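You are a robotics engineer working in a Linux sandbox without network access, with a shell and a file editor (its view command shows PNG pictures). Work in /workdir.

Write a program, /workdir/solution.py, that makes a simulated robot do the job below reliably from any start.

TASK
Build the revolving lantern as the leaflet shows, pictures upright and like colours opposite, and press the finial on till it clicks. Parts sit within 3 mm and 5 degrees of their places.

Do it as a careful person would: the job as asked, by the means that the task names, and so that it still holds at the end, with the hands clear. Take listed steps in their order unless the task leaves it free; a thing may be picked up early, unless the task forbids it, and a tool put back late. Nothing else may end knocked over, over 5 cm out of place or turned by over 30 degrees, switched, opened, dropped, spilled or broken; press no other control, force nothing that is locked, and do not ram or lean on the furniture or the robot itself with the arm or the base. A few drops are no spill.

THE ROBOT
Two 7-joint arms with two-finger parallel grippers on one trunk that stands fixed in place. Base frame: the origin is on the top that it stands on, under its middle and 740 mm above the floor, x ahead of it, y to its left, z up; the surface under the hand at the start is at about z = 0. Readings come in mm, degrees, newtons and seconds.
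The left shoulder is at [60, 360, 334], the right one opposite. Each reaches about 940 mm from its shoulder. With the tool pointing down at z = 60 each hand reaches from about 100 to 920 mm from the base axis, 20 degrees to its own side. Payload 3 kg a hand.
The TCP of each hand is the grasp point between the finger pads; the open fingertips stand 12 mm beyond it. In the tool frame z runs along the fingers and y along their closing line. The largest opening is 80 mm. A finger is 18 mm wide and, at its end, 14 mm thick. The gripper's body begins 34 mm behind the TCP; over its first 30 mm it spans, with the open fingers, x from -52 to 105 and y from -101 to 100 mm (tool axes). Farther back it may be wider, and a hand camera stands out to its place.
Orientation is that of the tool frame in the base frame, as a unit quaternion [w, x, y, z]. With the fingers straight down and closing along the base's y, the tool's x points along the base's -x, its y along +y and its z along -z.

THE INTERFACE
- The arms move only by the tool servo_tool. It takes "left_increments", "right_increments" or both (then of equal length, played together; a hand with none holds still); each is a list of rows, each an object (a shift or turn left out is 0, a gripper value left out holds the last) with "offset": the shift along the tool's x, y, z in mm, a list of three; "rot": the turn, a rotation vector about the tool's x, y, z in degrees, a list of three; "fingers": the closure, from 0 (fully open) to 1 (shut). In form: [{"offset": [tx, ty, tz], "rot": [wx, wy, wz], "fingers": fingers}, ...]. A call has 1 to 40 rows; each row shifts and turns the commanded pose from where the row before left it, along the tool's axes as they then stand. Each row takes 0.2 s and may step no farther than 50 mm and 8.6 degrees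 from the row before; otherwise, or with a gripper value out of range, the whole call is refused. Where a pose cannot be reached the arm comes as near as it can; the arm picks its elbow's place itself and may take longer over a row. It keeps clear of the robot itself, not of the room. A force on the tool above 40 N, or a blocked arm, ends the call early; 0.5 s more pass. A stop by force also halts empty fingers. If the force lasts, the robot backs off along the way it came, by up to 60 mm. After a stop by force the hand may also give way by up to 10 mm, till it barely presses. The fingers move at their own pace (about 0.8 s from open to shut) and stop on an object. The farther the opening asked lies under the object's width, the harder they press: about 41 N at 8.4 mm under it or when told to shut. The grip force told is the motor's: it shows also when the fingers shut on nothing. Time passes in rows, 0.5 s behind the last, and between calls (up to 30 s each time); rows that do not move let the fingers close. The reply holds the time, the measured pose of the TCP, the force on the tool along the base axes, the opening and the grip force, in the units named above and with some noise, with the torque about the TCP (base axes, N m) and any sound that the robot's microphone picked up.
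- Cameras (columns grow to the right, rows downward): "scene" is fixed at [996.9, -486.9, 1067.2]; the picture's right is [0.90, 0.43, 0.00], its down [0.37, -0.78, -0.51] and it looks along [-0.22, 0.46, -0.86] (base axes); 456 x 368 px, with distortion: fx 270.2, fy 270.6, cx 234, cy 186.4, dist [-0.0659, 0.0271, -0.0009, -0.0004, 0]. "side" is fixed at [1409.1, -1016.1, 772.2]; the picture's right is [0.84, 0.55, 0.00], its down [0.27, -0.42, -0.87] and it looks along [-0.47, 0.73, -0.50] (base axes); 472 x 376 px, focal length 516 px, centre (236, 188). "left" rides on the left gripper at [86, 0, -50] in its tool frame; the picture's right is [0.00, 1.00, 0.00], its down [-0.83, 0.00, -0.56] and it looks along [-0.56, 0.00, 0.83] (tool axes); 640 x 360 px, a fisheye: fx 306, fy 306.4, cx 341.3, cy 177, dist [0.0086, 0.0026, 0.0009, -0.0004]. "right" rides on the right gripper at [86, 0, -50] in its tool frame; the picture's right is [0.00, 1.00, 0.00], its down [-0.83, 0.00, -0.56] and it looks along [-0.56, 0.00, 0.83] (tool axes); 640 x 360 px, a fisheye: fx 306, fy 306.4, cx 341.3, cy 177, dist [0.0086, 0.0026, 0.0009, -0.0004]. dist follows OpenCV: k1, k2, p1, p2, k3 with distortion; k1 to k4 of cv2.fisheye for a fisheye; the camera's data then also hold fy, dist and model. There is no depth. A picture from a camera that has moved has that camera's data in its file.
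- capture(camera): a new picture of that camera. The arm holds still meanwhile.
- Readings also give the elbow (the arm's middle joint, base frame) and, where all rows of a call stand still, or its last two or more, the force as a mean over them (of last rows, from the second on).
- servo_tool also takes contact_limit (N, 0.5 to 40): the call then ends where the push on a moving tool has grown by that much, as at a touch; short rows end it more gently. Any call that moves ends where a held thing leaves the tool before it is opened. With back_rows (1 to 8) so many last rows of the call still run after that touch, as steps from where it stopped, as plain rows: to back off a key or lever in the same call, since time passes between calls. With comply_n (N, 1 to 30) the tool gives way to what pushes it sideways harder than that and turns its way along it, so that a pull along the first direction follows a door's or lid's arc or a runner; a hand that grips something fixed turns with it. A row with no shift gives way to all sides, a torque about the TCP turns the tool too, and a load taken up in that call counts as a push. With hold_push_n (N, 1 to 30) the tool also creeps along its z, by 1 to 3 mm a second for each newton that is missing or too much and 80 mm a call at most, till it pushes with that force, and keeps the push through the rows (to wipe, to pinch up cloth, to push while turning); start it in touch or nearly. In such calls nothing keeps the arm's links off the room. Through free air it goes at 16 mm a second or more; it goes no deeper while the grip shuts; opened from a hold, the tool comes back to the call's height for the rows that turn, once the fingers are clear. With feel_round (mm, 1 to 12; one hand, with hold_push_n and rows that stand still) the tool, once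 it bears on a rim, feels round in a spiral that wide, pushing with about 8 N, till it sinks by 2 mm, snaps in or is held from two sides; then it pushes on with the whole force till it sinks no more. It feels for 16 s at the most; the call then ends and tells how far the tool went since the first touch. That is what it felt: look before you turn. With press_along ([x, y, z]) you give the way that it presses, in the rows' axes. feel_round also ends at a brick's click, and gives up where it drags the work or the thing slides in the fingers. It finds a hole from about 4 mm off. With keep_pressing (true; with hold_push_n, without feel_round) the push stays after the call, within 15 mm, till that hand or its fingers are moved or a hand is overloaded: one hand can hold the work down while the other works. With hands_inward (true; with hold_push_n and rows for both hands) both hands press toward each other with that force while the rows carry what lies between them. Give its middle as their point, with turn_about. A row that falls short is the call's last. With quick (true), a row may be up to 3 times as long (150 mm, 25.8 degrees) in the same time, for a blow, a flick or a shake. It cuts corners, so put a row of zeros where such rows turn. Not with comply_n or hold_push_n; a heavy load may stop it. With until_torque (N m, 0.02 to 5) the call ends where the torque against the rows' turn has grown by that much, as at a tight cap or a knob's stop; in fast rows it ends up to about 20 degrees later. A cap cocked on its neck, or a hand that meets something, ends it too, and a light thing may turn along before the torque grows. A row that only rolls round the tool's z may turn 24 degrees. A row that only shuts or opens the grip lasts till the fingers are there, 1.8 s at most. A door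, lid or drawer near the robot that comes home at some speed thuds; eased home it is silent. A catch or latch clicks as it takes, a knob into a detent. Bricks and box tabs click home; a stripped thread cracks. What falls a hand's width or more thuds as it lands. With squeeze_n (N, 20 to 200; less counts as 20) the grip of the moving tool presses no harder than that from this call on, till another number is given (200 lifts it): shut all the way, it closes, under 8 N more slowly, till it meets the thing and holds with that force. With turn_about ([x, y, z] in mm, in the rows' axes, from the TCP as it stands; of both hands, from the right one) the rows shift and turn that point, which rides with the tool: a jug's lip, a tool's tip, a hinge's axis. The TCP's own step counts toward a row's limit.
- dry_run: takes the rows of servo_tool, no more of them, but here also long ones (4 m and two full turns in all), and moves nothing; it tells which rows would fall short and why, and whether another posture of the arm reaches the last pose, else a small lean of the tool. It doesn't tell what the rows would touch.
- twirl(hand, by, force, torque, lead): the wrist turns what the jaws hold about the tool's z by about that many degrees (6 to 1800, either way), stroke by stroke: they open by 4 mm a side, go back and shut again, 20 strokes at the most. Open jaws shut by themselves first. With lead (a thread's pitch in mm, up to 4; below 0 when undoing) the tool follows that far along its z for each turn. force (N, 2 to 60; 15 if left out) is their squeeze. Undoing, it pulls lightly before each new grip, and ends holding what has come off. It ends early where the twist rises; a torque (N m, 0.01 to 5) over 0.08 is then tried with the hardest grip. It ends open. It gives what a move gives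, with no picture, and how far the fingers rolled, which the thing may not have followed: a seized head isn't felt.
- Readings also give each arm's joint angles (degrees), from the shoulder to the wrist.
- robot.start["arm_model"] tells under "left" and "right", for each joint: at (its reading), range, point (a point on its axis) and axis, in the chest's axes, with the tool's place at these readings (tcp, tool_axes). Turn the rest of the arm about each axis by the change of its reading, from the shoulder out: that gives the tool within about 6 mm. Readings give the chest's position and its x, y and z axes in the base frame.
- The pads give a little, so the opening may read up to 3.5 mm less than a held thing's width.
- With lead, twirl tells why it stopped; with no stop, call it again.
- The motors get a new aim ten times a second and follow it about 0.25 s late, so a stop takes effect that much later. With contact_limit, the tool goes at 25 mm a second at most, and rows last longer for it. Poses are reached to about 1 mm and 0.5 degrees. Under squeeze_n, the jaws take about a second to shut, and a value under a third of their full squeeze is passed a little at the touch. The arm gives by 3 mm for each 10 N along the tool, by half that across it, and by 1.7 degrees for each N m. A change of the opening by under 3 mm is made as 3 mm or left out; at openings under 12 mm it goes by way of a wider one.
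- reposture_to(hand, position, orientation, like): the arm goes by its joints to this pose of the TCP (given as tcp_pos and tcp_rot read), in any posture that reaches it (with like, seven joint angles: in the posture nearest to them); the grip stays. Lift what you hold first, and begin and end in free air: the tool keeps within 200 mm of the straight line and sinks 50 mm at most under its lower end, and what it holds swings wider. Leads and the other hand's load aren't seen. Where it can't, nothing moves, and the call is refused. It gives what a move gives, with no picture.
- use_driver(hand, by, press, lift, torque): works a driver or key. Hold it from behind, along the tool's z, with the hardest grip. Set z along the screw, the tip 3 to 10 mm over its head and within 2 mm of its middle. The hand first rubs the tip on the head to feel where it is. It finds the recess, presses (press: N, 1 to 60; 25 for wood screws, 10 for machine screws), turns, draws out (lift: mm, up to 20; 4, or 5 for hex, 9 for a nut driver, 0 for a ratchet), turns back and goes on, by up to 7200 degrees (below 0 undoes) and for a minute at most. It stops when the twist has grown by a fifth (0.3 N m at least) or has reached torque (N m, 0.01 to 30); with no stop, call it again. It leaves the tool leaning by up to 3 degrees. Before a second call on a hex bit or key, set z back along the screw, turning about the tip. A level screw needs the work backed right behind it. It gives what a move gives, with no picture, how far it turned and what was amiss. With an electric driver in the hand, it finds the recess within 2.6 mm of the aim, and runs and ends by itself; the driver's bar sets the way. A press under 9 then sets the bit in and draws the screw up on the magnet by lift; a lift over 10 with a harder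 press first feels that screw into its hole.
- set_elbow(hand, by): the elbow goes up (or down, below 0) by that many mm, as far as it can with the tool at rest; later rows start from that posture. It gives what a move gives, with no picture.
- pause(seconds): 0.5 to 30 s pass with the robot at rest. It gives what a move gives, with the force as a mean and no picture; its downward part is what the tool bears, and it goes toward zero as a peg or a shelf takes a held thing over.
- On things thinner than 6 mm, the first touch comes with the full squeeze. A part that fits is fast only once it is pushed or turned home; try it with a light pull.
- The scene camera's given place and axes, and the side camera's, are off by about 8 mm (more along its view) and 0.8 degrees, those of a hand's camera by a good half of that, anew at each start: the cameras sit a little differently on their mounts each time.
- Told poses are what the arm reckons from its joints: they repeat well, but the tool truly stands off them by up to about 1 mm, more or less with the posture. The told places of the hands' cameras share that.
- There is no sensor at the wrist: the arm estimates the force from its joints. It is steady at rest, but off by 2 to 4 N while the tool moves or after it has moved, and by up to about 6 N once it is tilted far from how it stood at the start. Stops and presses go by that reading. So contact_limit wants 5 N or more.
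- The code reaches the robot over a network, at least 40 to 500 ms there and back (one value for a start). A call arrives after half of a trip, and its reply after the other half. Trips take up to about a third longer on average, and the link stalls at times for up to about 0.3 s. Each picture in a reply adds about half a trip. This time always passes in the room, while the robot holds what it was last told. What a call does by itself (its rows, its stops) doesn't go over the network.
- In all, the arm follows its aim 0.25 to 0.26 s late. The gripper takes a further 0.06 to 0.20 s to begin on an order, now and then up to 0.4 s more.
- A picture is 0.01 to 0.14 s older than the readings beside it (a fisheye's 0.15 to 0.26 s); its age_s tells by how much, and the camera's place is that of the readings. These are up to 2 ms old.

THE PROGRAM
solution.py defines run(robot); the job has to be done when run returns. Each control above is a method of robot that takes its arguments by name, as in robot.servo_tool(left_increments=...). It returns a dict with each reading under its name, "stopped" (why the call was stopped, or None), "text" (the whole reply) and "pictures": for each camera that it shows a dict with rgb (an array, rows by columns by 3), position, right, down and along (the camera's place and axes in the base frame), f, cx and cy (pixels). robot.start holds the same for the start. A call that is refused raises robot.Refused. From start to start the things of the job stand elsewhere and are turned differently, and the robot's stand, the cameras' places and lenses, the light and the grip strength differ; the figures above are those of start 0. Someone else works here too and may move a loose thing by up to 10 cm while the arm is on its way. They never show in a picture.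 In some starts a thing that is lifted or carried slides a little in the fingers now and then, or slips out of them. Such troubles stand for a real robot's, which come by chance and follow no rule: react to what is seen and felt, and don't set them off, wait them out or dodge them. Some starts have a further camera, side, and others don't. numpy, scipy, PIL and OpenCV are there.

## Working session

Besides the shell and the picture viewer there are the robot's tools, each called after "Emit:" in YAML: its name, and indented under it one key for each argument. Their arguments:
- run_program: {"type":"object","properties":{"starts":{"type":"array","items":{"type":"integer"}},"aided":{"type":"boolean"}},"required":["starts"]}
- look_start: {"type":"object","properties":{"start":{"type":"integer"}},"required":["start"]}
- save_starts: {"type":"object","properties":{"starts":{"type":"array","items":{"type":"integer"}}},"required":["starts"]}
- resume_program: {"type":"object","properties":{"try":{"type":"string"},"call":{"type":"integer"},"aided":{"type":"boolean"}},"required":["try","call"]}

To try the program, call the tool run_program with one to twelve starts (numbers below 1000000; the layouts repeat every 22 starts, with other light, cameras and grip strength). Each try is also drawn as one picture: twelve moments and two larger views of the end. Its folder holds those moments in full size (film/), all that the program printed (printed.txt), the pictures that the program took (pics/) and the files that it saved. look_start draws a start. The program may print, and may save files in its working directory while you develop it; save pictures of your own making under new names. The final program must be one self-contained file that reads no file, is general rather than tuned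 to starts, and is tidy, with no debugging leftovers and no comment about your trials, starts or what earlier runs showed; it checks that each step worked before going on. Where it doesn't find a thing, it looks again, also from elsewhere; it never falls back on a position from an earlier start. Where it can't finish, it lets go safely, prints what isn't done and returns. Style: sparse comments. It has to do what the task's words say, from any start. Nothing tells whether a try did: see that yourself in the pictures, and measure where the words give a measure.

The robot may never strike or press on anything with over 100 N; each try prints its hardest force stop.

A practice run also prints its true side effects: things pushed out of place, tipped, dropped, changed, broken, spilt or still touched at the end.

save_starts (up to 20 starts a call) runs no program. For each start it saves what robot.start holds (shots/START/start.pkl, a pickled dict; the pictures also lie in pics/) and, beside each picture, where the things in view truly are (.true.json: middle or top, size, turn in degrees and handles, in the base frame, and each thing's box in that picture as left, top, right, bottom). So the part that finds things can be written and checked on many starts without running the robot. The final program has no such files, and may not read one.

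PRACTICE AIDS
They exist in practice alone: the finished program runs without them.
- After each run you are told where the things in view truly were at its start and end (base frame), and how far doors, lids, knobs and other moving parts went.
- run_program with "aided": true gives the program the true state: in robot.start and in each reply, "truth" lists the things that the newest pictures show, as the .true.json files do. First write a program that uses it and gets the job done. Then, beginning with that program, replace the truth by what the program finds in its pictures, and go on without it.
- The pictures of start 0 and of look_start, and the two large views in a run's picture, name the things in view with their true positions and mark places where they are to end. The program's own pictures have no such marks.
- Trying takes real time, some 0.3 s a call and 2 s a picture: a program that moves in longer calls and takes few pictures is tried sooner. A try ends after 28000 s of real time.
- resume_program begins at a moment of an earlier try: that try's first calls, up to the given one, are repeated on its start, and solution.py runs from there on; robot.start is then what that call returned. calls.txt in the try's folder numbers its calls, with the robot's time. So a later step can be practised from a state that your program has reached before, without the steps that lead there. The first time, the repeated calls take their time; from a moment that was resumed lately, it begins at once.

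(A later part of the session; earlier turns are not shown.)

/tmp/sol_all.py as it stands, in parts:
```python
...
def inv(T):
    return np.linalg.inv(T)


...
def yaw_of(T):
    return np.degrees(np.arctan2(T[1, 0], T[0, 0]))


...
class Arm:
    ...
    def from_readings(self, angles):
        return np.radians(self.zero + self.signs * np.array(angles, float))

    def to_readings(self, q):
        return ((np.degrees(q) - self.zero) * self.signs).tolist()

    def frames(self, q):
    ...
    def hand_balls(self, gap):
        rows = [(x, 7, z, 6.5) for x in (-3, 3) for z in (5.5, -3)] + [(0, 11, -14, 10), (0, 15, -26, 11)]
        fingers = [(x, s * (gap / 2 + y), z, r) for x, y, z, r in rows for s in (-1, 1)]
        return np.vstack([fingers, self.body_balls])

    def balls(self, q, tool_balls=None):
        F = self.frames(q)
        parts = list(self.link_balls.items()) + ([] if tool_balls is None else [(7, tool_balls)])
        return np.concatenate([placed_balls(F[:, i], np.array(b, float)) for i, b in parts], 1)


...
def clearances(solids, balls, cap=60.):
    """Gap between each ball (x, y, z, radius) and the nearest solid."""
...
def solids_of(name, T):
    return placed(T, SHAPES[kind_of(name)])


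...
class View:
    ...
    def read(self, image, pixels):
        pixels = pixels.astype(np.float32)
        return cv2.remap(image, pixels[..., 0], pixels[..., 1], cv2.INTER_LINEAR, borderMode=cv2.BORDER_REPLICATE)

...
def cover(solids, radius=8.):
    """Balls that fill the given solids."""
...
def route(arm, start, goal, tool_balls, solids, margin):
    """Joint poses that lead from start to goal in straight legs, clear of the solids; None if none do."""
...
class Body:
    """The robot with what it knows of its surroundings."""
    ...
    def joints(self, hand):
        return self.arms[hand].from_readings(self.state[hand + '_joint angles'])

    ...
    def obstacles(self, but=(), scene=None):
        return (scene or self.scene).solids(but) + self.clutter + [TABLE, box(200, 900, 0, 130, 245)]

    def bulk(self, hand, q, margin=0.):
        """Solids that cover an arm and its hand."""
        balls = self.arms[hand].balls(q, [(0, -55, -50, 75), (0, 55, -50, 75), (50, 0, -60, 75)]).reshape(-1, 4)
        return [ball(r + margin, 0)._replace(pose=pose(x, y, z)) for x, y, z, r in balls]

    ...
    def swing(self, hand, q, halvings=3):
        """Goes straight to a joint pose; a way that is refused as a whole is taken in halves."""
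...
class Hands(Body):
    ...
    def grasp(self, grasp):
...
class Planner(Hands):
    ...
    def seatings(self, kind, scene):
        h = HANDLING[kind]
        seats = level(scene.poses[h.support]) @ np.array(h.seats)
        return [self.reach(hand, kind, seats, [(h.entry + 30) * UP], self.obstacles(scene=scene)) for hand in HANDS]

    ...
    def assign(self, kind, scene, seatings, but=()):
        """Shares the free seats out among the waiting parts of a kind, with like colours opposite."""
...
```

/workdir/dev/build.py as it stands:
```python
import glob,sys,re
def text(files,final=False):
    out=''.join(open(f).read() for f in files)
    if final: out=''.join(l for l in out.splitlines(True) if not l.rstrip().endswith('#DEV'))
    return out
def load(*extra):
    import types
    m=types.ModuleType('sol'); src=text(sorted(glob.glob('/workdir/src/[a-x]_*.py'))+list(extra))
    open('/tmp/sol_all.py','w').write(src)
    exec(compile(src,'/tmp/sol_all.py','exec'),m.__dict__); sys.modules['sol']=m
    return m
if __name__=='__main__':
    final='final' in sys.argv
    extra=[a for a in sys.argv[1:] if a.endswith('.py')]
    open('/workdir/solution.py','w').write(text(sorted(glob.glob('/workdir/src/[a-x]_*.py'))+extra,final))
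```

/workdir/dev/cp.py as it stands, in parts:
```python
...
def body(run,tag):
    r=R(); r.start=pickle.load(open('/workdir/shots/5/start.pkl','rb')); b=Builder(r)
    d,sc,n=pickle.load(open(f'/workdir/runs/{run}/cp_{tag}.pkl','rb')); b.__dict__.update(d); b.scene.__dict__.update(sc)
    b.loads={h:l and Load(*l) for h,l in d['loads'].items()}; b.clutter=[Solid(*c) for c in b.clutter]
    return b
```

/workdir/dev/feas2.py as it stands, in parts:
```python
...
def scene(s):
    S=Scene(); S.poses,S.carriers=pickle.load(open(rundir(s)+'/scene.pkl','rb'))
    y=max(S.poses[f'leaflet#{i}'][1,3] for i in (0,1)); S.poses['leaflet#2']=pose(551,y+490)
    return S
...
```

View /workdir/view/v.png

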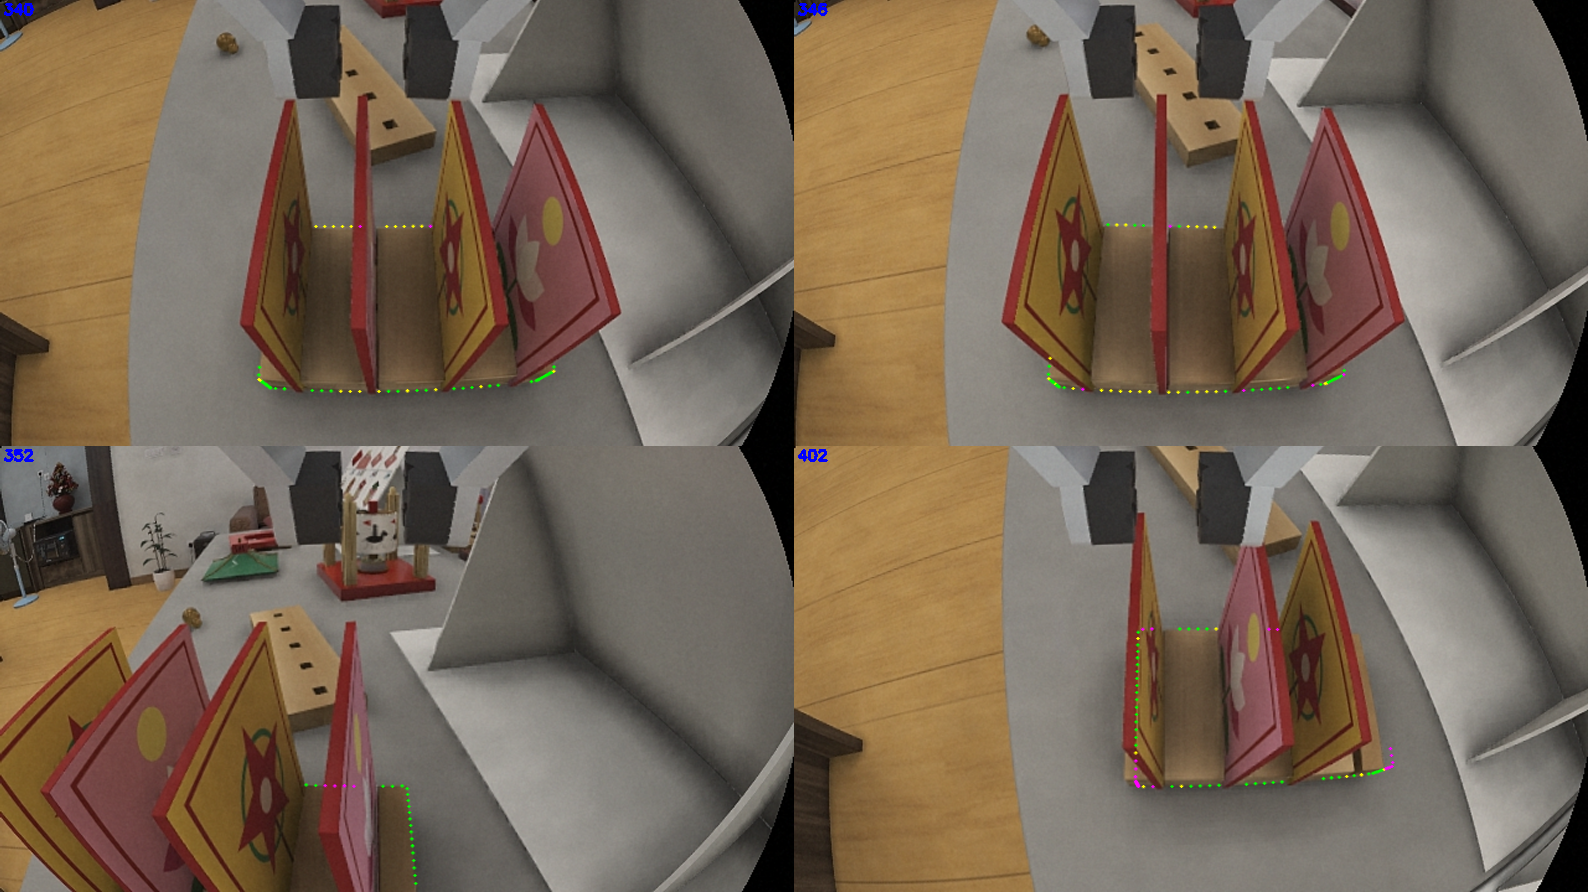

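```bash
cd /workdir; grep -n "^281 " -A22 runs/020_start29/text.txt | cut -c1-260 | grep -v right_ | head -16; grep -E "^280 " -A22 runs/020_start29/text.txt | grep "left_joint"; sed -n 281p runs/020_start29/calls.txt | cut -c1-300; cat dev/cp.py; cat dev/load.py; ls runs/020_start29 | head -30 | tr '\n' ' '
```

```text
4184:281 time_s: 486.6
4185-left_tcp_pos: [704.8, 127.0, 147.0]
4186-left_tcp_rot: [0.246, -0.398, 0.884, 0.011]
4187-left_ft_force: [-1.6, 0.5, -1.0]
4188-left_moment: [-0.26, -0.42, -0.03]
4189-left_finger_gap: 15.9
4190-left_gripper_force: 33.2
4191-left_joint angles: [72.9, 49.7, -53.5, 108.7, 31.4, 24.6, 57.7]
4192-left_elbow: [203.9, 119.0, 501.0]
4201-the left wrist leant on something, up to 34 N
4202-chest position: [-0.1, -0.1, 333.9]
4203-chest axes: [[1.0, 0.0, 0.0], [0.0, 1.0, 0.0], [0.0, 0.0, 1.0]]
4204-stops so far: 1
4205-stopped (left hand): the arm was blocked (hand on something outside); the commanded pose is now the measured one
4206-282 time_s: 488.8
left_joint angles: [58.5, 67.9, -64.7, 63.9, 24.4, 89.2, 108.1]
281 486.6 s reposture_to
import build,sys,pickle
if 'sol' not in sys.modules: build.load('/workdir/dev/hooks.py')
from sol import *
import sol
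class R: pass
def body(run,tag):
    r=R(); r.start=pickle.load(open('/workdir/shots/5/start.pkl','rb')); b=Builder(r)
    d,sc,n=pickle.load(open(f'/workdir/runs/{run}/cp_{tag}.pkl','rb')); b.__dict__.update(d); b.scene.__dict__.update(sc)
    b.loads={h:l and Load(*l) for h,l in d['loads'].items()}; b.clutter=[Solid(*c) for c in b.clutter]
    return b
import pickle,numpy as np,cv2
from sol import *
def load(run):
    vs,fs=pickle.load(open(f'/workdir/runs/{run}/fits.pkl','rb')); V=[]
    for d in vs:
        v=View.__new__(View); v.__dict__.update(d); v.fingers=[Solid(*s) for s in d['fingers']]; v.maps={}
        v.image=cv2.GaussianBlur((v.rgb/d['grey']).astype(np.float32),(0,0),.6); V.append(v)
    F=[f[:5]+([Solid(*s) for s in f[5]],)+f[6:] for f in fs]
    return {v.index:v for v in V},F
calls.txt cp_drum0.pkl cp_finial0.pkl cp_frame0.pkl cp_light0.pkl cp_panel0.pkl cp_panel1.pkl cp_panel2.pkl cp_panel3.pkl cp_post0.pkl cp_post1.pkl cp_post2.pkl cp_post3.pkl cp_roof0.pkl cp_spindle0.pkl cp_survey.pkl film film.png fits.pkl log.txt pics printed.txt solution.py text.txt 
```

```bash
cd /workdir; grep -n "^==\|^JOB" runs/020_start29/log.txt | sed -n 7,14p; cd dev; cat > t15.py <<'E'
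from cp import *
b=body('020_start29','post2'); arm=b.arms['left']
q0=arm.from_readings([58.5, 67.9, -64.7, 63.9, 24.4, 89.2, 108.1]); q1=arm.from_readings([72.9, 49.7, -53.5, 108.7, 31.4, 24.6, 57.7])
T=b.scene.poses.pop('post#2')
B=arm.balls(q1,arm.hand_balls(16))[0]
res=[]
for n,T in b.scene.poses.items():
    c=clearances(solids_of(n,T),B); res.append((round(float(c.min()),1),n,int(c.argmin()),B[c.argmin()].round()))
for r in sorted(res)[:4]: print(r)
print({n:(T[:3,3].round(),round(yaw_of(T))) for n,T in b.scene.poses.items() if 'leaf' in n or n=='base'})
for t in np.linspace(0,1.6,9):
    q=q0+t*(q1-q0); print(round(t,1),arm.frames(q)[0,7,:3,3].round(),round(float(clearances(b.obstacles(),arm.balls(q,arm.hand_balls(16))).min())),np.round(arm.to_readings(q)))
E
python t15.py
```

```text
410:== drum0 call 186 t 325.1
435:JOB post#0 left 3 0.82 tilt -10
520:== post3 call 232 t 402.3
522:JOB post#1 left 1 0.66 tilt 0
607:== post2 call 265 t 453.3
609:JOB post#2 left 0 0.26 tilt 35
697:JOB post#2 left 2 0.23 tilt -35
782:== post1 call 332 t 567.4
(-29.0, 'leaflet#1', 96, array([599., 144., 253.,  33.]))
(49.6, 'post#3', 19, array([698., 140., 141.,   6.]))
(60.0, 'base', 0, array([ 88., 268., 416.,  75.]))
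(60.0, 'drum', 0, array([ 88., 268., 416.,  75.]))
{'leaflet#0': (array([ 543., -447.,    0.]), 0), 'leaflet#1': (array([557., 280.,   0.]), -180), 'base': (array([584., -93.,  -0.]), 8)}
0.0 [727. 162. 205.] 16 [ 58.  68. -65.  64.  24.  89. 108.]
0.2 [738. 155. 191.] 14 [ 61.  64. -62.  73.  26.  76.  98.]
0.4 [742. 147. 178.] 12 [ 64.  61. -60.  82.  27.  63.  88.]
0.6 [737. 139. 166.] 0 [ 67.  57. -58.  91.  29.  50.  78.]
0.8 [725. 132. 156.] -22 [ 70.  53. -56. 100.  30.  38.  68.]
1.0 [705. 127. 147.] -29 [ 73.  50. -54. 109.  31.  25.  58.]
1.2 [677. 123. 142.] -47 [ 76.  46. -51. 118.  33.  12.  48.]
1.4 [643. 122. 141.] -28 [ 79.  42. -49. 127.  34.  -1.  38.]
1.6 [603. 123. 145.] -20 [ 82.  39. -47. 136.  36. -14.  27.]
```

View /workdir/runs/020_start29/film.png

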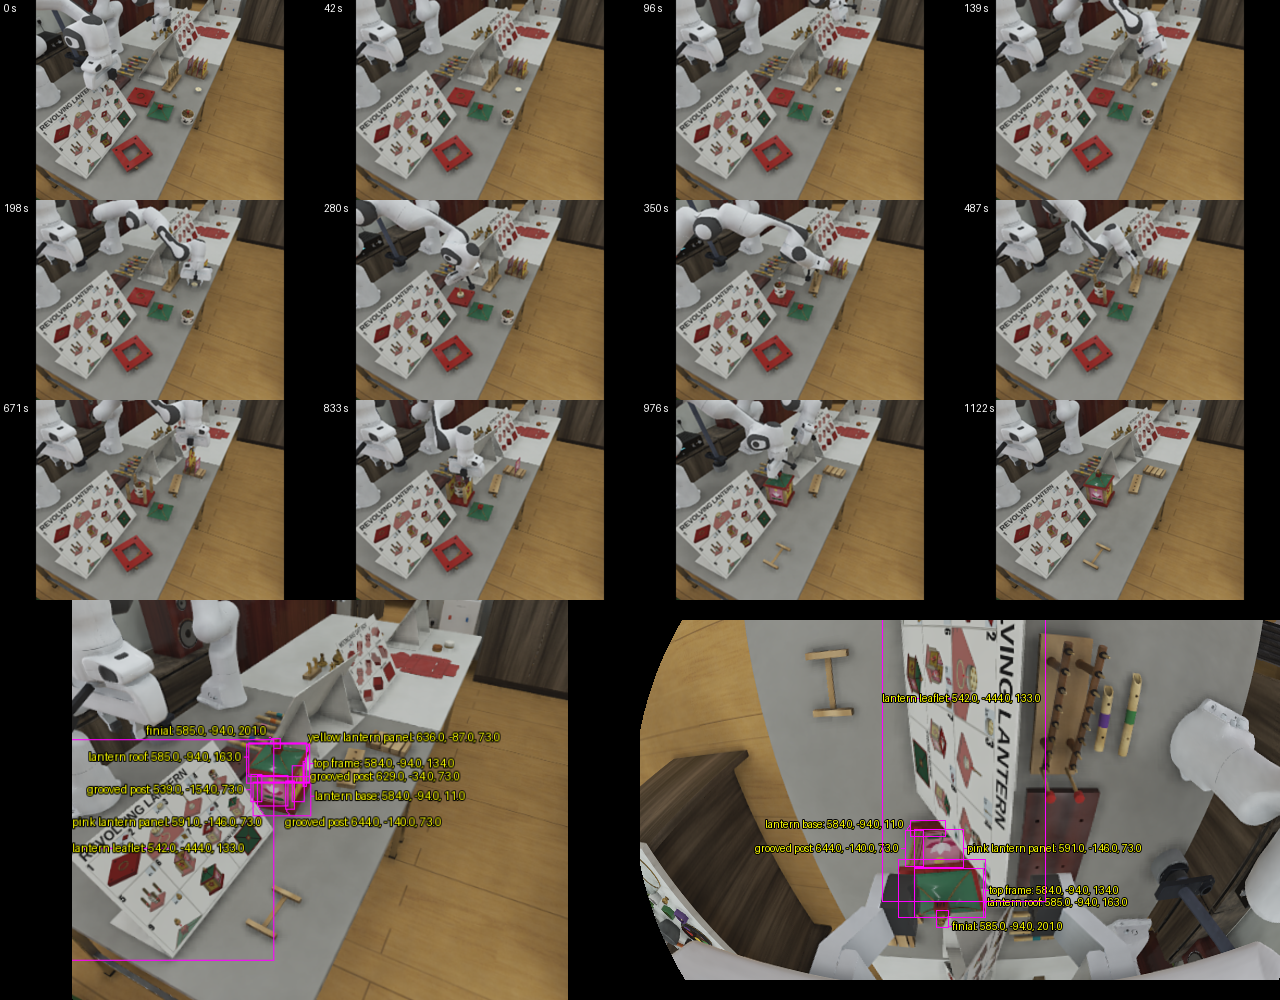

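```bash
cd /workdir; cat > dev/st.py <<'E'
import re,ast
def state(run,n):
    t=open(f'/workdir/runs/{run}/text.txt').read(); m=re.search(rf'^{n} (time_s.*?)^stops so far|^{n} (time_s.*?)^\d+ time_s',t,re.S|re.M); d={}
    for l in (m.group(1) or m.group(2)).split('\n'):
        if ': ' in l:
            k,v=l.split(': ',1)
            try: d.setdefault(k,ast.literal_eval(v))
            except Exception: pass
    return d
E
cd dev; cat > t15.py <<'E'
from cp import *
from st import state
R='020_start29'; b=body(R,'post2'); arm=b.arms['left']; b.state=state(R,263)
plans=b.assign('post',b.scene,b.seatings('post',b.scene)); p=[p for p in plans if p.grasp.name=='post#2'][0]
print(p.score,p.seat,np.round(arm.to_readings(p.start)),arm.frames(p.start)[0,7,:3,3].round())
b.scene.poses.pop('post#2'); b.state=state(R,279); ih=inv(p.grasp.grip)
balls=np.vstack([arm.hand_balls(16),cover(solids_of('post',ih))]); solids=b.obstacles()+b.bulk('right',b.joints('right'))
for m in (25,12,4):
    legs=route(arm,b.joints('left'),p.start,balls,solids,m)
    print(m,legs and [(np.round(arm.to_readings(q)),arm.frames(q)[0,7,:3,3].round()) for q in legs])
print(np.round(arm.to_readings(b.joints('left'))))
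E
python t15.py
```

```text
0.2591041987612376 0 [  28.   61.    0.   48.   20.  100. -145.] [630. -34. 161.]
25 None
12 None
4 [(array([ 59.,  68., -65.,  64.,  25.,  89., 108.]), array([727., 163., 204.])), (array([ 36.,  61., -16.,  52.,  21.,  99., -82.]), array([641.,  15., 124.])), (array([  28.,   61.,    0.,   48.,   20.,  100., -145.]), array([630., -34., 161.]))]
[ 60.  69. -64.  66.  25.  87. 109.]
```

```bash
cd /workdir; cat > dev/e1.py <<'E'
def log(*a): print(*a)
def run(robot):
    b=Body(robot); h='left'; arm=b.arms[h]; np.set_printoptions(precision=0,suppress=True)
    a=b.joints(h); g=arm.from_readings([36.,61.,-16.,52.,21.,99.,-82.])
    def go(q):
        t=b.state['time_s']
        try: b.swing(h,q,0)
        except Failed as e: print(e)
        print(round(b.state['time_s']-t,1),np.array(arm.to_readings(q)),np.array(arm.to_readings(b.joints(h)))-arm.to_readings(q))
    for t in (.25,.5,.75,1,.5,0): go(a+t*(g-a))
    go(g)
E
python dev/build.py dev/e1.py
```

```text
(no output)
```

Emit:
resume_program:
  try: "020_start29"
  call: 280

```text
start 29: the program ran to its end; ended at 495 s after 7 calls; force stops 0; side effects: lt post2 is still touched; xylophone leaflet is still touched; picture: runs/025_start29/film.png
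truly, at the start (base frame, mm): lantern base middle [584.0, -95.0, 11.0], turned 8.0 degrees; lantern light middle [890.0, 124.0, 9.0], turned -115.0 degrees; spindle middle [701.0, 46.0, 47.0], turned 89.0 degrees; paper drum middle [911.0, -147.0, 36.0], turned -145.0 degrees; grooved post middle [702.0, 86.0, 73.0], turned 89.0 degrees; grooved post middle [703.0, 126.0, 73.0], turned 89.0 degrees; grooved post middle [703.0, 166.0, 73.0], turned 89.0 degrees; grooved post middle [704.0, 206.0, 73.0], turned 89.0 degrees; yellow lantern panel middle [872.0, 308.0, 63.0], turned 86.0 degrees; pink lantern panel middle [839.0, 310.0, 63.0], turned 86.0 degrees; yellow lantern panel middle [801.0, 312.0, 63.0], turned 86.0 degrees; pink lantern panel middle [763.0, 315.0, 63.0], turned 86.0 degrees; top frame middle [751.0, -462.0, 18.0], turned 64.0 degrees; lantern roof middle [751.0, -154.0, 31.0], turned 98.0 degrees; finial middle [776.0, 1.0, 9.0], turned -17.0 degrees; lantern leaflet middle [541.0, -445.0, 133.0], turned 90.0 degrees
truly, at the end (base frame, mm): lantern base middle [585.0, -94.0, 11.0], turned 8.0 degrees; lantern light middle [585.0, -94.0, 27.0], turned 61.0 degrees; spindle middle [508.0, -86.0, 19.0], turned -18.0 degrees; paper drum middle [590.0, -90.0, 54.0], turned -32.0 degrees; grooved post middle [645.0, -140.0, 73.0], turned 8.0 degrees; grooved post middle [525.0, -49.0, 73.0], turned 8.0 degrees; grooved post middle [709.0, 125.0, 99.0], turned 50.0 degrees; grooved post middle [715.0, 204.0, 73.0], turned 101.0 degrees; yellow lantern panel middle [872.0, 308.0, 63.0], turned 86.0 degrees; pink lantern panel middle [839.0, 310.0, 63.0], turned 86.0 degrees; yellow lantern panel middle [801.0, 312.0, 63.0], turned 86.0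 degrees; pink lantern panel middle [763.0, 315.0, 63.0], turned 86.0 degrees; top frame middle [751.0, -462.0, 18.0], turned 64.0 degrees; lantern roof middle [751.0, -154.0, 31.0], turned 98.0 degrees; finial middle [777.0, 3.0, 9.0], turned 18.0 degrees; post stand middle [730.0, 125.0, 9.0], turned 101.0 degrees
2.1 [ 53.  67. -53.  61.  24.  92.  60.] [ 0.  1. -1.  0.  1.  0.  0.]
2.1 [ 47.  65. -41.  58.  23.  94.  13.] [-1. -1.  2.  0. -1. -0.  0.]
2.1 [ 42.  63. -28.  55.  22.  97. -35.] [-2. -1.  3.  1. -3. -1.  1.]
2.1 [ 36.  61. -16.  52.  21.  99. -82.] [-2. -0.  4. -0. -3. -0.  1.]
3.5 [ 47.  65. -41.  58.  23.  94.  13.] [-0. -0.  1.  0. -1. -1.  0.]
3.3 [ 58.  68. -65.  64.  25.  90. 108.] [-0. -1.  1.  0. -1. -0.  0.]
the left arm was stopped on its way: stopped (left hand): the arm was blocked (hand on something outside); the commanded pose is now the measured one
3.1 [ 36.  61. -16.  52.  21.  99. -82.] [ 38.  -9. -40.  55.   9. -70. 146.]
```

```bash
cd /workdir && wc -l src/*.py && cat src/a_geom.py src/b_arm.py src/c_parts.py
```

```text
   91 src/a_geom.py
  167 src/b_arm.py
   64 src/c_parts.py
  112 src/d_view.py
   96 src/e_find.py
  142 src/f_fit.py
   81 src/f_mounts.py
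   80 src/g_scene.py
   96 src/h_plan.py
  157 src/i_body.py
  314 src/j_build.py
  374 src/k_builder.py
   13 src/l_run.py
 1787 total
"""Builds the revolving lantern with two arms and their hand cameras (mm, degrees, base frame)."""
import itertools
from collections import namedtuple

import cv2
import numpy as np
from scipy.optimize import least_squares
from scipy.spatial.transform import Rotation

HANDS = ('right', 'left')
OTHER = {'right': 'left', 'left': 'right'}
UP = np.array([0., 0., 1.])


class Failed(Exception):
    """A step could not be done."""


class Refusal(Failed):
    """The robot would not make a move."""


class NoWay(Failed):
    """No clear way leads to a pose."""


class Lost(Failed):
    """A thing was searched for in vain."""


class Missing(Failed):
    """A thing is not where it should be."""

    def __init__(self, name, how='is not where it was'):
        super().__init__(f'the {kind_of(name)} {how}')
        self.name = name


# ---------------------------------------------------------------- poses

def pose(x=0., y=0., z=0., yaw=0., pitch=0., roll=0.):
    T = np.eye(4)
    T[:3, :3] = Rotation.from_euler('ZYX', [yaw, pitch, roll], degrees=True).as_matrix()
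    T[:3, 3] = x, y, z
    return T


def twist(d):
    T = np.eye(4)
    T[:3, :3] = Rotation.from_rotvec(d[3:], degrees=True).as_matrix()
    T[:3, 3] = d[:3]
    return T


def moved(T, shift):
    T = np.array(T)
    T[..., :3, 3] += shift
    return T


def apply(T, points):
    return np.asarray(points, float) @ T[:3, :3].T + T[:3, 3]


def inv(T):
    return np.linalg.inv(T)


def unit(v):
    return v / (np.linalg.norm(v, axis=-1, keepdims=True) + 1e-12)


def dot(a, b):
    return (a * b).sum(-1)


def yaw_of(T):
    return np.degrees(np.arctan2(T[1, 0], T[0, 0]))


def lean_of(T):
    return np.degrees(np.arccos(np.clip(T[2, 2], -1, 1)))


def rotvec(R):
    return Rotation.from_matrix(R).as_rotvec(degrees=True)


def tool_pose(point, heading, tilt=0., spin=0.):
    """Fingers leaning by tilt toward heading; with no spin the camera rides on the upper side."""
    return pose(*point, heading, 180 - tilt) @ pose(yaw=180 + spin)


# ---------------------------------------------------------------- arm model

LINKS = ((0, 0, 0), (0, 0, -90), (0, 316, 90), (82.5, 0, 90), (-82.5, 384, -90), (0, 0, 90), (88, 0, 90))
TOOL_LENGTH = 207.
STRAIGHT_ELBOW = np.arctan2(82.5, 316) + np.arctan2(82.5, 384)


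class Arm:
    def __init__(self, hand, chest):
        self.hand = hand
        s = self.side = 1 if hand == 'right' else -1
        self.shoulder = np.array(chest, float) + [60, -360 * s, 0]
        self.signs = np.array([s, 1, s, -1, s, -1, s])
        self.zero = np.array([0, 0, 0, 0, 0, 180, 0])
        self.low = np.radians([-156, -92, -156, -166, -156, 10, -45 * s - 154])
        self.high = np.radians([156, 92, 156, -35, 156, 200, -45 * s + 154])
        # Balls (x, y, z, radius) that cover the links, by the frame that they ride on.
        self.link_balls = {
            2: [(0, 0, -190, 75), (0, 0, -100, 75), (40, 0, -20, 85)],
            3: [(0, 0, 45, 75), (0, 0, -45, 75), (-70, 50, 0, 78)],
            4: [(0, 0, -275, 64), (0, 0, -228, 64), (0, 60 * s, -185, 44), (0, 80 * s, -150, 37),
                (0, 85 * s, -120, 36), (0, 85 * s, -90, 37), (0, 85 * s, -55, 44), (0, 82 * s, 0, 57),
                (0, 38 * s, 0, 57), (0, -6 * s, 0, 57)],
            7: [(0, 0, -228, 54), (0, 0, -190, 54)]}
        body = [(x, y, -46, 15) for x in (-11, 11) for y in np.linspace(-90, 90, 13)]
        body += [(0, y, -70, 27) for y in np.linspace(-79, 79, 9)]
        body += [(0, y, -90, 28) for y in np.linspace(-77, 77, 7)]
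        body += [(x, y, -62, 18) for x in (-16, 16) for y in (-30, -10, 10, 30)]
        body += [(-42, y, z, 14) for y in (-8, 8) for z in (-53, -71)]
        body += [(x, y, z, 15) for x in (85, 100) for y in (-7, 7) for z in (-58, -73)]
        body += [(40, 0, -88, 20), (62, 0, -80, 20), (0, 0, -128, 50), (0, 0, -155, 50),
                 (0, -68 * s, -134, 33), (0, 65 * s, -120, 18), (0, 90 * s, -120, 18)]
        self.body_balls = np.array(body, float)

    def from_readings(self, angles):
        return np.radians(self.zero + self.signs * np.array(angles, float))

    def to_readings(self, q):
        return ((np.degrees(q) - self.zero) * self.signs).tolist()

    def frames(self, q):
        q = np.atleast_2d(q)
        T, out = moved(np.eye(4), self.shoulder), []
        for (a, d, alpha), angle in zip(LINKS, q.T):
            turn = np.tile(np.eye(4), (len(q), 1, 1))
            turn[:, 0, 0] = turn[:, 1, 1] = np.cos(angle)
            turn[:, 1, 0] = np.sin(angle)
            turn[:, 0, 1] = -turn[:, 1, 0]
            turn[:, 2, 3] = d
            T = T @ pose(a, roll=alpha) @ turn
            out.append(T)
        return np.stack(out + [T @ pose(z=TOOL_LENGTH, yaw=180)], 1)

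    def allows(self, q):
        return ((q > self.low) & (q < self.high)).all(-1)

    def may_reach(self, T):
        flange = T[:, :3, 3] - TOOL_LENGTH * T[:, :3, 2] - self.shoulder
        along = dot(flange, T[:, :3, 2])
        return np.hypot(np.sqrt(np.abs(dot(flange, flange) - along**2)) - 88, along) < 718

    def solve(self, T, swivel):
        """Joints for tool poses T with the elbow swung sideways by swivel; nan where out of reach."""
        upper, fore = np.hypot(316, 82.5), np.hypot(384, 82.5)
        axis = T[:, :3, 2]
        flange = T[:, :3, 3] - TOOL_LENGTH * axis - self.shoulder
        forearm = unit(flange) - .5 * UP
        swivel = np.radians(swivel)[:, None]
        for _ in range(12):
            wrist = flange - 88 * unit(forearm - dot(forearm, axis)[:, None] * axis)
            d = np.linalg.norm(wrist, axis=1, keepdims=True)
            u = wrist / d
            across = unit(np.cross(UP, u))
            v = np.cos(swivel) * np.cross(u, across) + np.sin(swivel) * across
            rise = np.arccos(np.clip((upper**2 + d**2 - fore**2) / (2 * upper * d), -1, 1)) + np.arctan2(82.5, 316)
            fall = np.arccos(np.clip((fore**2 + d**2 - upper**2) / (2 * fore * d), -1, 1)) + np.arctan2(82.5, 384)
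            forearm = np.cos(fall) * u - np.sin(fall) * v
        z3, x3 = np.cos(rise) * u + np.sin(rise) * v, np.sin(rise) * u - np.cos(rise) * v
        back = np.where(dot(z3[:, :2], u[:, :2]) < 0, -1, 1)
        q = np.zeros((len(T), 7))
        q[:, 0] = np.arctan2(back * z3[:, 1], back * z3[:, 0])
        q[:, 1] = back * np.arccos(z3[:, 2])
        local = np.einsum('nji,nj->ni', self.frames(q)[:, 2, :3, :3], x3)
        q[:, 2] = np.arctan2(local[:, 1], local[:, 0])
        q[:, 3] = -(rise + fall)[:, 0]
        R = self.frames(q)[:, 3, :3, :3].transpose(0, 2, 1) @ T[:, :3, :3]
        q[:, 4] = np.arctan2(-R[:, 2, 2], R[:, 0, 2])
        q[:, 5] = np.arccos(np.clip(-R[:, 1, 2], -1, 1))
        middle = (self.low[6] + self.high[6]) / 2
        q[:, 6] = (np.arctan2(R[:, 1, 1], -R[:, 1, 0]) - middle + np.pi) % (2 * np.pi) - np.pi + middle
        miss = np.linalg.norm(self.frames(q)[:, 7, :3, 3] - T[:, :3, 3], axis=1)
        q[(miss > .5) | ~self.allows(q)] = np.nan
        return q

    def follow(self, q, T, steps):
        """Joints after a straight servo move from q to the tool poses T; nan where it falls short."""
        lost = np.isnan(q[:, 0])
        q = np.where(lost[:, None], (self.low + self.high) / 2, q)
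        for left in list(range(steps, 0, -1)) + [1]:
            F = self.frames(q)
            axes, tcp = F[:, :7, :3, 2], F[:, 7, :3, 3]
            J = np.concatenate([np.cross(axes, tcp[:, None] - F[:, :7, :3, 3]) / 300, axes], 2)
            turn = np.radians(rotvec(T[:, :3, :3] @ F[:, 7, :3, :3].transpose(0, 2, 1)))
            error = np.hstack([(T[:, :3, 3] - tcp) / 300, turn])[..., None] / left
            q = q + (J @ np.linalg.solve(J.transpose(0, 2, 1) @ J + 1e-5 * np.eye(6), error))[..., 0]
            lost |= ~self.allows(q)
        q[lost | (np.abs(error).max((1, 2)) > .02)] = np.nan
        return q

    def hand_balls(self, gap):
        rows = [(x, 7, z, 6.5) for x in (-3, 3) for z in (5.5, -3)] + [(0, 11, -14, 10), (0, 15, -26, 11)]
        fingers = [(x, s * (gap / 2 + y), z, r) for x, y, z, r in rows for s in (-1, 1)]
        return np.vstack([fingers, self.body_balls])

    def balls(self, q, tool_balls=None):
        F = self.frames(q)
        parts = list(self.link_balls.items()) + ([] if tool_balls is None else [(7, tool_balls)])
        return np.concatenate([placed_balls(F[:, i], np.array(b, float)) for i, b in parts], 1)


def placed_balls(T, balls):
    centres = balls[:, :3] @ T[:, :3, :3].transpose(0, 2, 1) + T[:, None, :3, 3]
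    return np.concatenate([centres, np.broadcast_to(balls[:, 3:], centres.shape[:2] + (1,))], 2)


Solid = namedtuple('Solid', 'form pose half paint')


def clearances(solids, balls, cap=60.):
    """Gap between each ball (x, y, z, radius) and the nearest solid."""
    flat = np.ascontiguousarray(balls.reshape(-1, 4).T, np.float32)
    best = np.full(flat.shape[1], cap, np.float32)
    low, high = (flat[:3] - flat[3]).min(1, initial=1e6) - cap, (flat[:3] + flat[3]).max(1, initial=-1e6) + cap
    for s in solids:
        R, origin = s.pose[:3, :3].astype(np.float32), s.pose[:3, 3:].astype(np.float32)
        extent = np.abs(R) @ s.half
        if (origin[:, 0] + extent < low).any() or (origin[:, 0] - extent > high).any():
            continue
        d = np.abs(R.T @ (flat[:3] - origin)) - s.half[:, None].astype(np.float32)
        near = np.flatnonzero(np.maximum(np.maximum(d[0], d[1]), d[2]) - flat[3] < best)
        r = 0 if s.form == 'box' else s.half[0]
        x, y, z = d[0, near] + r, d[1, near] + r, d[2, near]
        side = np.hypot(np.maximum(x, 0), np.maximum(y, 0)) + np.minimum(np.maximum(x, y), 0) - r
        full = np.hypot(np.maximum(side, 0), np.maximum(z, 0)) + np.minimum(np.maximum(side, z), 0)
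        if s.form == 'ball':
            full = np.sqrt(x * x + y * y + (z + r)**2) - r
        best[near] = np.minimum(best[near], full - flat[3, near])
    return best.reshape(balls.shape[:-1])


def cast(solids, eye, rays):
    """Distance along each ray to each solid; inf where it misses."""
    out = np.full((len(solids), len(rays)), np.inf)
    for row, s in zip(out, solids):
        o, d = (eye - s.pose[:3, 3]) @ s.pose[:3, :3], rays @ s.pose[:3, :3] + 1e-12
        enter, leave = ((-np.sign(d) * s.half - o) / d).max(1), ((np.sign(d) * s.half - o) / d).min(1)
        if s.form != 'box':
            n = 2 if s.form == 'rod' else 3
            a, b = dot(d[:, :n], d[:, :n]), d[:, :n] @ o[:n]
            root = b * b - a * (o[:n] @ o[:n] - s.half[0]**2)
            half = np.sign(root) * np.sqrt(np.abs(root))
            enter, leave = np.maximum(enter, (-b - half) / a), np.minimum(leave, (-b + half) / a)
        hit = (enter < leave) & (enter > 0)
        row[hit] = enter[hit]
    return out


# ---------------------------------------------------------------- parts

def box(hx, hy, z0, z1, x=0., y=0., paint=None):
    return Solid('box', pose(x, y, (z0 + z1) / 2), np.array([hx, hy, (z1 - z0) / 2]), paint)


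def rod(r, z0, z1, paint=None):
    return box(r, r, z0, z1, paint=paint)._replace(form='rod')


def ball(r, z, paint=None):
    return box(r, r, z - r, z + r, paint=paint)._replace(form='ball')


def slope(x0, z0, x1, z1, half_width, paint=None):
    T = pose((x0 + x1) / 2, 0, (z0 + z1) / 2, pitch=np.degrees(np.arctan2(x1 - x0, z1 - z0)))
    return Solid('box', T, np.array([2, half_width, np.hypot(x1 - x0, z1 - z0) / 2]), paint)


CORNERS = ((53, 53), (-53, 53), (-53, -53), (53, -53))
POST_SLOTS = (-40, 0, 40, 80)
PANEL_SLOTS = (-55.5, -18.5, 18.5, 55.5)

# A part has its origin in the middle of its lowest face; the outlines of painted solids are looked for.
SHAPES = {
    'base': [box(70, 70, 0, 18, paint='lacquer'), rod(24.5, 18, 21.8, 'lacquer'), rod(24.5, 21.8, 22, 'gold')]
    + [box(4.5, 4.5, 18, 18.05, x, y, 'dark') for x, y in CORNERS],
    'light': [rod(20, 0, 16.5), rod(20, 16.5, 18, 'ivory'), rod(3.3, 18, 18.05, 'dark')],
    'spindle': [rod(3, 0, 81, 'wood'), rod(7, 12, 27, 'wood')],
    'drum': [rod(34, 0, 54), rod(33, 54, 54.1, 'fan'), rod(7, 54, 72, 'red')],
    'post': [box(4, 4, 5, 127, paint='wood'), box(3, 3, 1, 131, paint='vague'), box(2, 2, 0, 132, paint='wood'),
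             box(7.8, 7.8, 11, 121, paint='wood')],
    'panel': [box(48, 2, 0, 109, paint='print'), box(48, 2, 108.9, 109.05, paint='red')],
    'frame': [box(70, 16.85, 0, 12, 0, s, 'lacquer') for s in (-53.15, 53.15)]
    + [box(16.85, 70, 0, 12, s, 0, 'lacquer') for s in (-53.15, 53.15)]
    + [box(4.8, 4.8, 12, 12.05, x, y, 'dark') for x, y in CORNERS],
    'roof': [box(35, 35, 0, 10), box(63, 63, 10, 12.8, paint='green'), box(50, 50, 12, 19, paint='vague'),
             box(31, 31, 19, 29, paint='vague'), box(13, 13, 35.5, 53, paint='red'), rod(2.9, 53, 61, 'gold')],
    'finial': [ball(9.6, 9.65, 'wood'), ball(6.1, 22.7, 'wood'), rod(9.1, 0, 2.5, 'wood'), rod(10.2, 3, 10, 'wood')],
    'post stand': [box(100, 30, 0, 18, paint='wood')],
    'panel stand': [box(45, 75, 0, 26, paint='wood')],
    'unknown': [box(260, 1200, 0, 270, 700)],
    'leaflet': [slope(95, 1, -55, 264, 210, 'paper'), slope(-94, 0, -57, 262, 128),
                box(96, 210, 0, 4, paint='paper')],
}
# Flat marks that are looked for as well.
MARKS = {'panel': [mark for y in (-2, 2) for s in (-1, 1) for mark in (
             box(0, 0, 5.2, 103.8, 40.7 * s, y, 'line'), box(40.7, 0, *[54.5 + 49.3 * s] * 2, 0, y, 'line'))],
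         'finial': [rod(3.2, -.05, 0, 'black')]}
LOOKS = {kind: shape + MARKS.get(kind, []) for kind, shape in SHAPES.items()}


def kind_of(name):
    return name.split('#')[0]


def placed(T, solids):
    return [s._replace(pose=T @ s.pose) for s in solids]


def solids_of(name, T):
    return placed(T, SHAPES[kind_of(name)])
```

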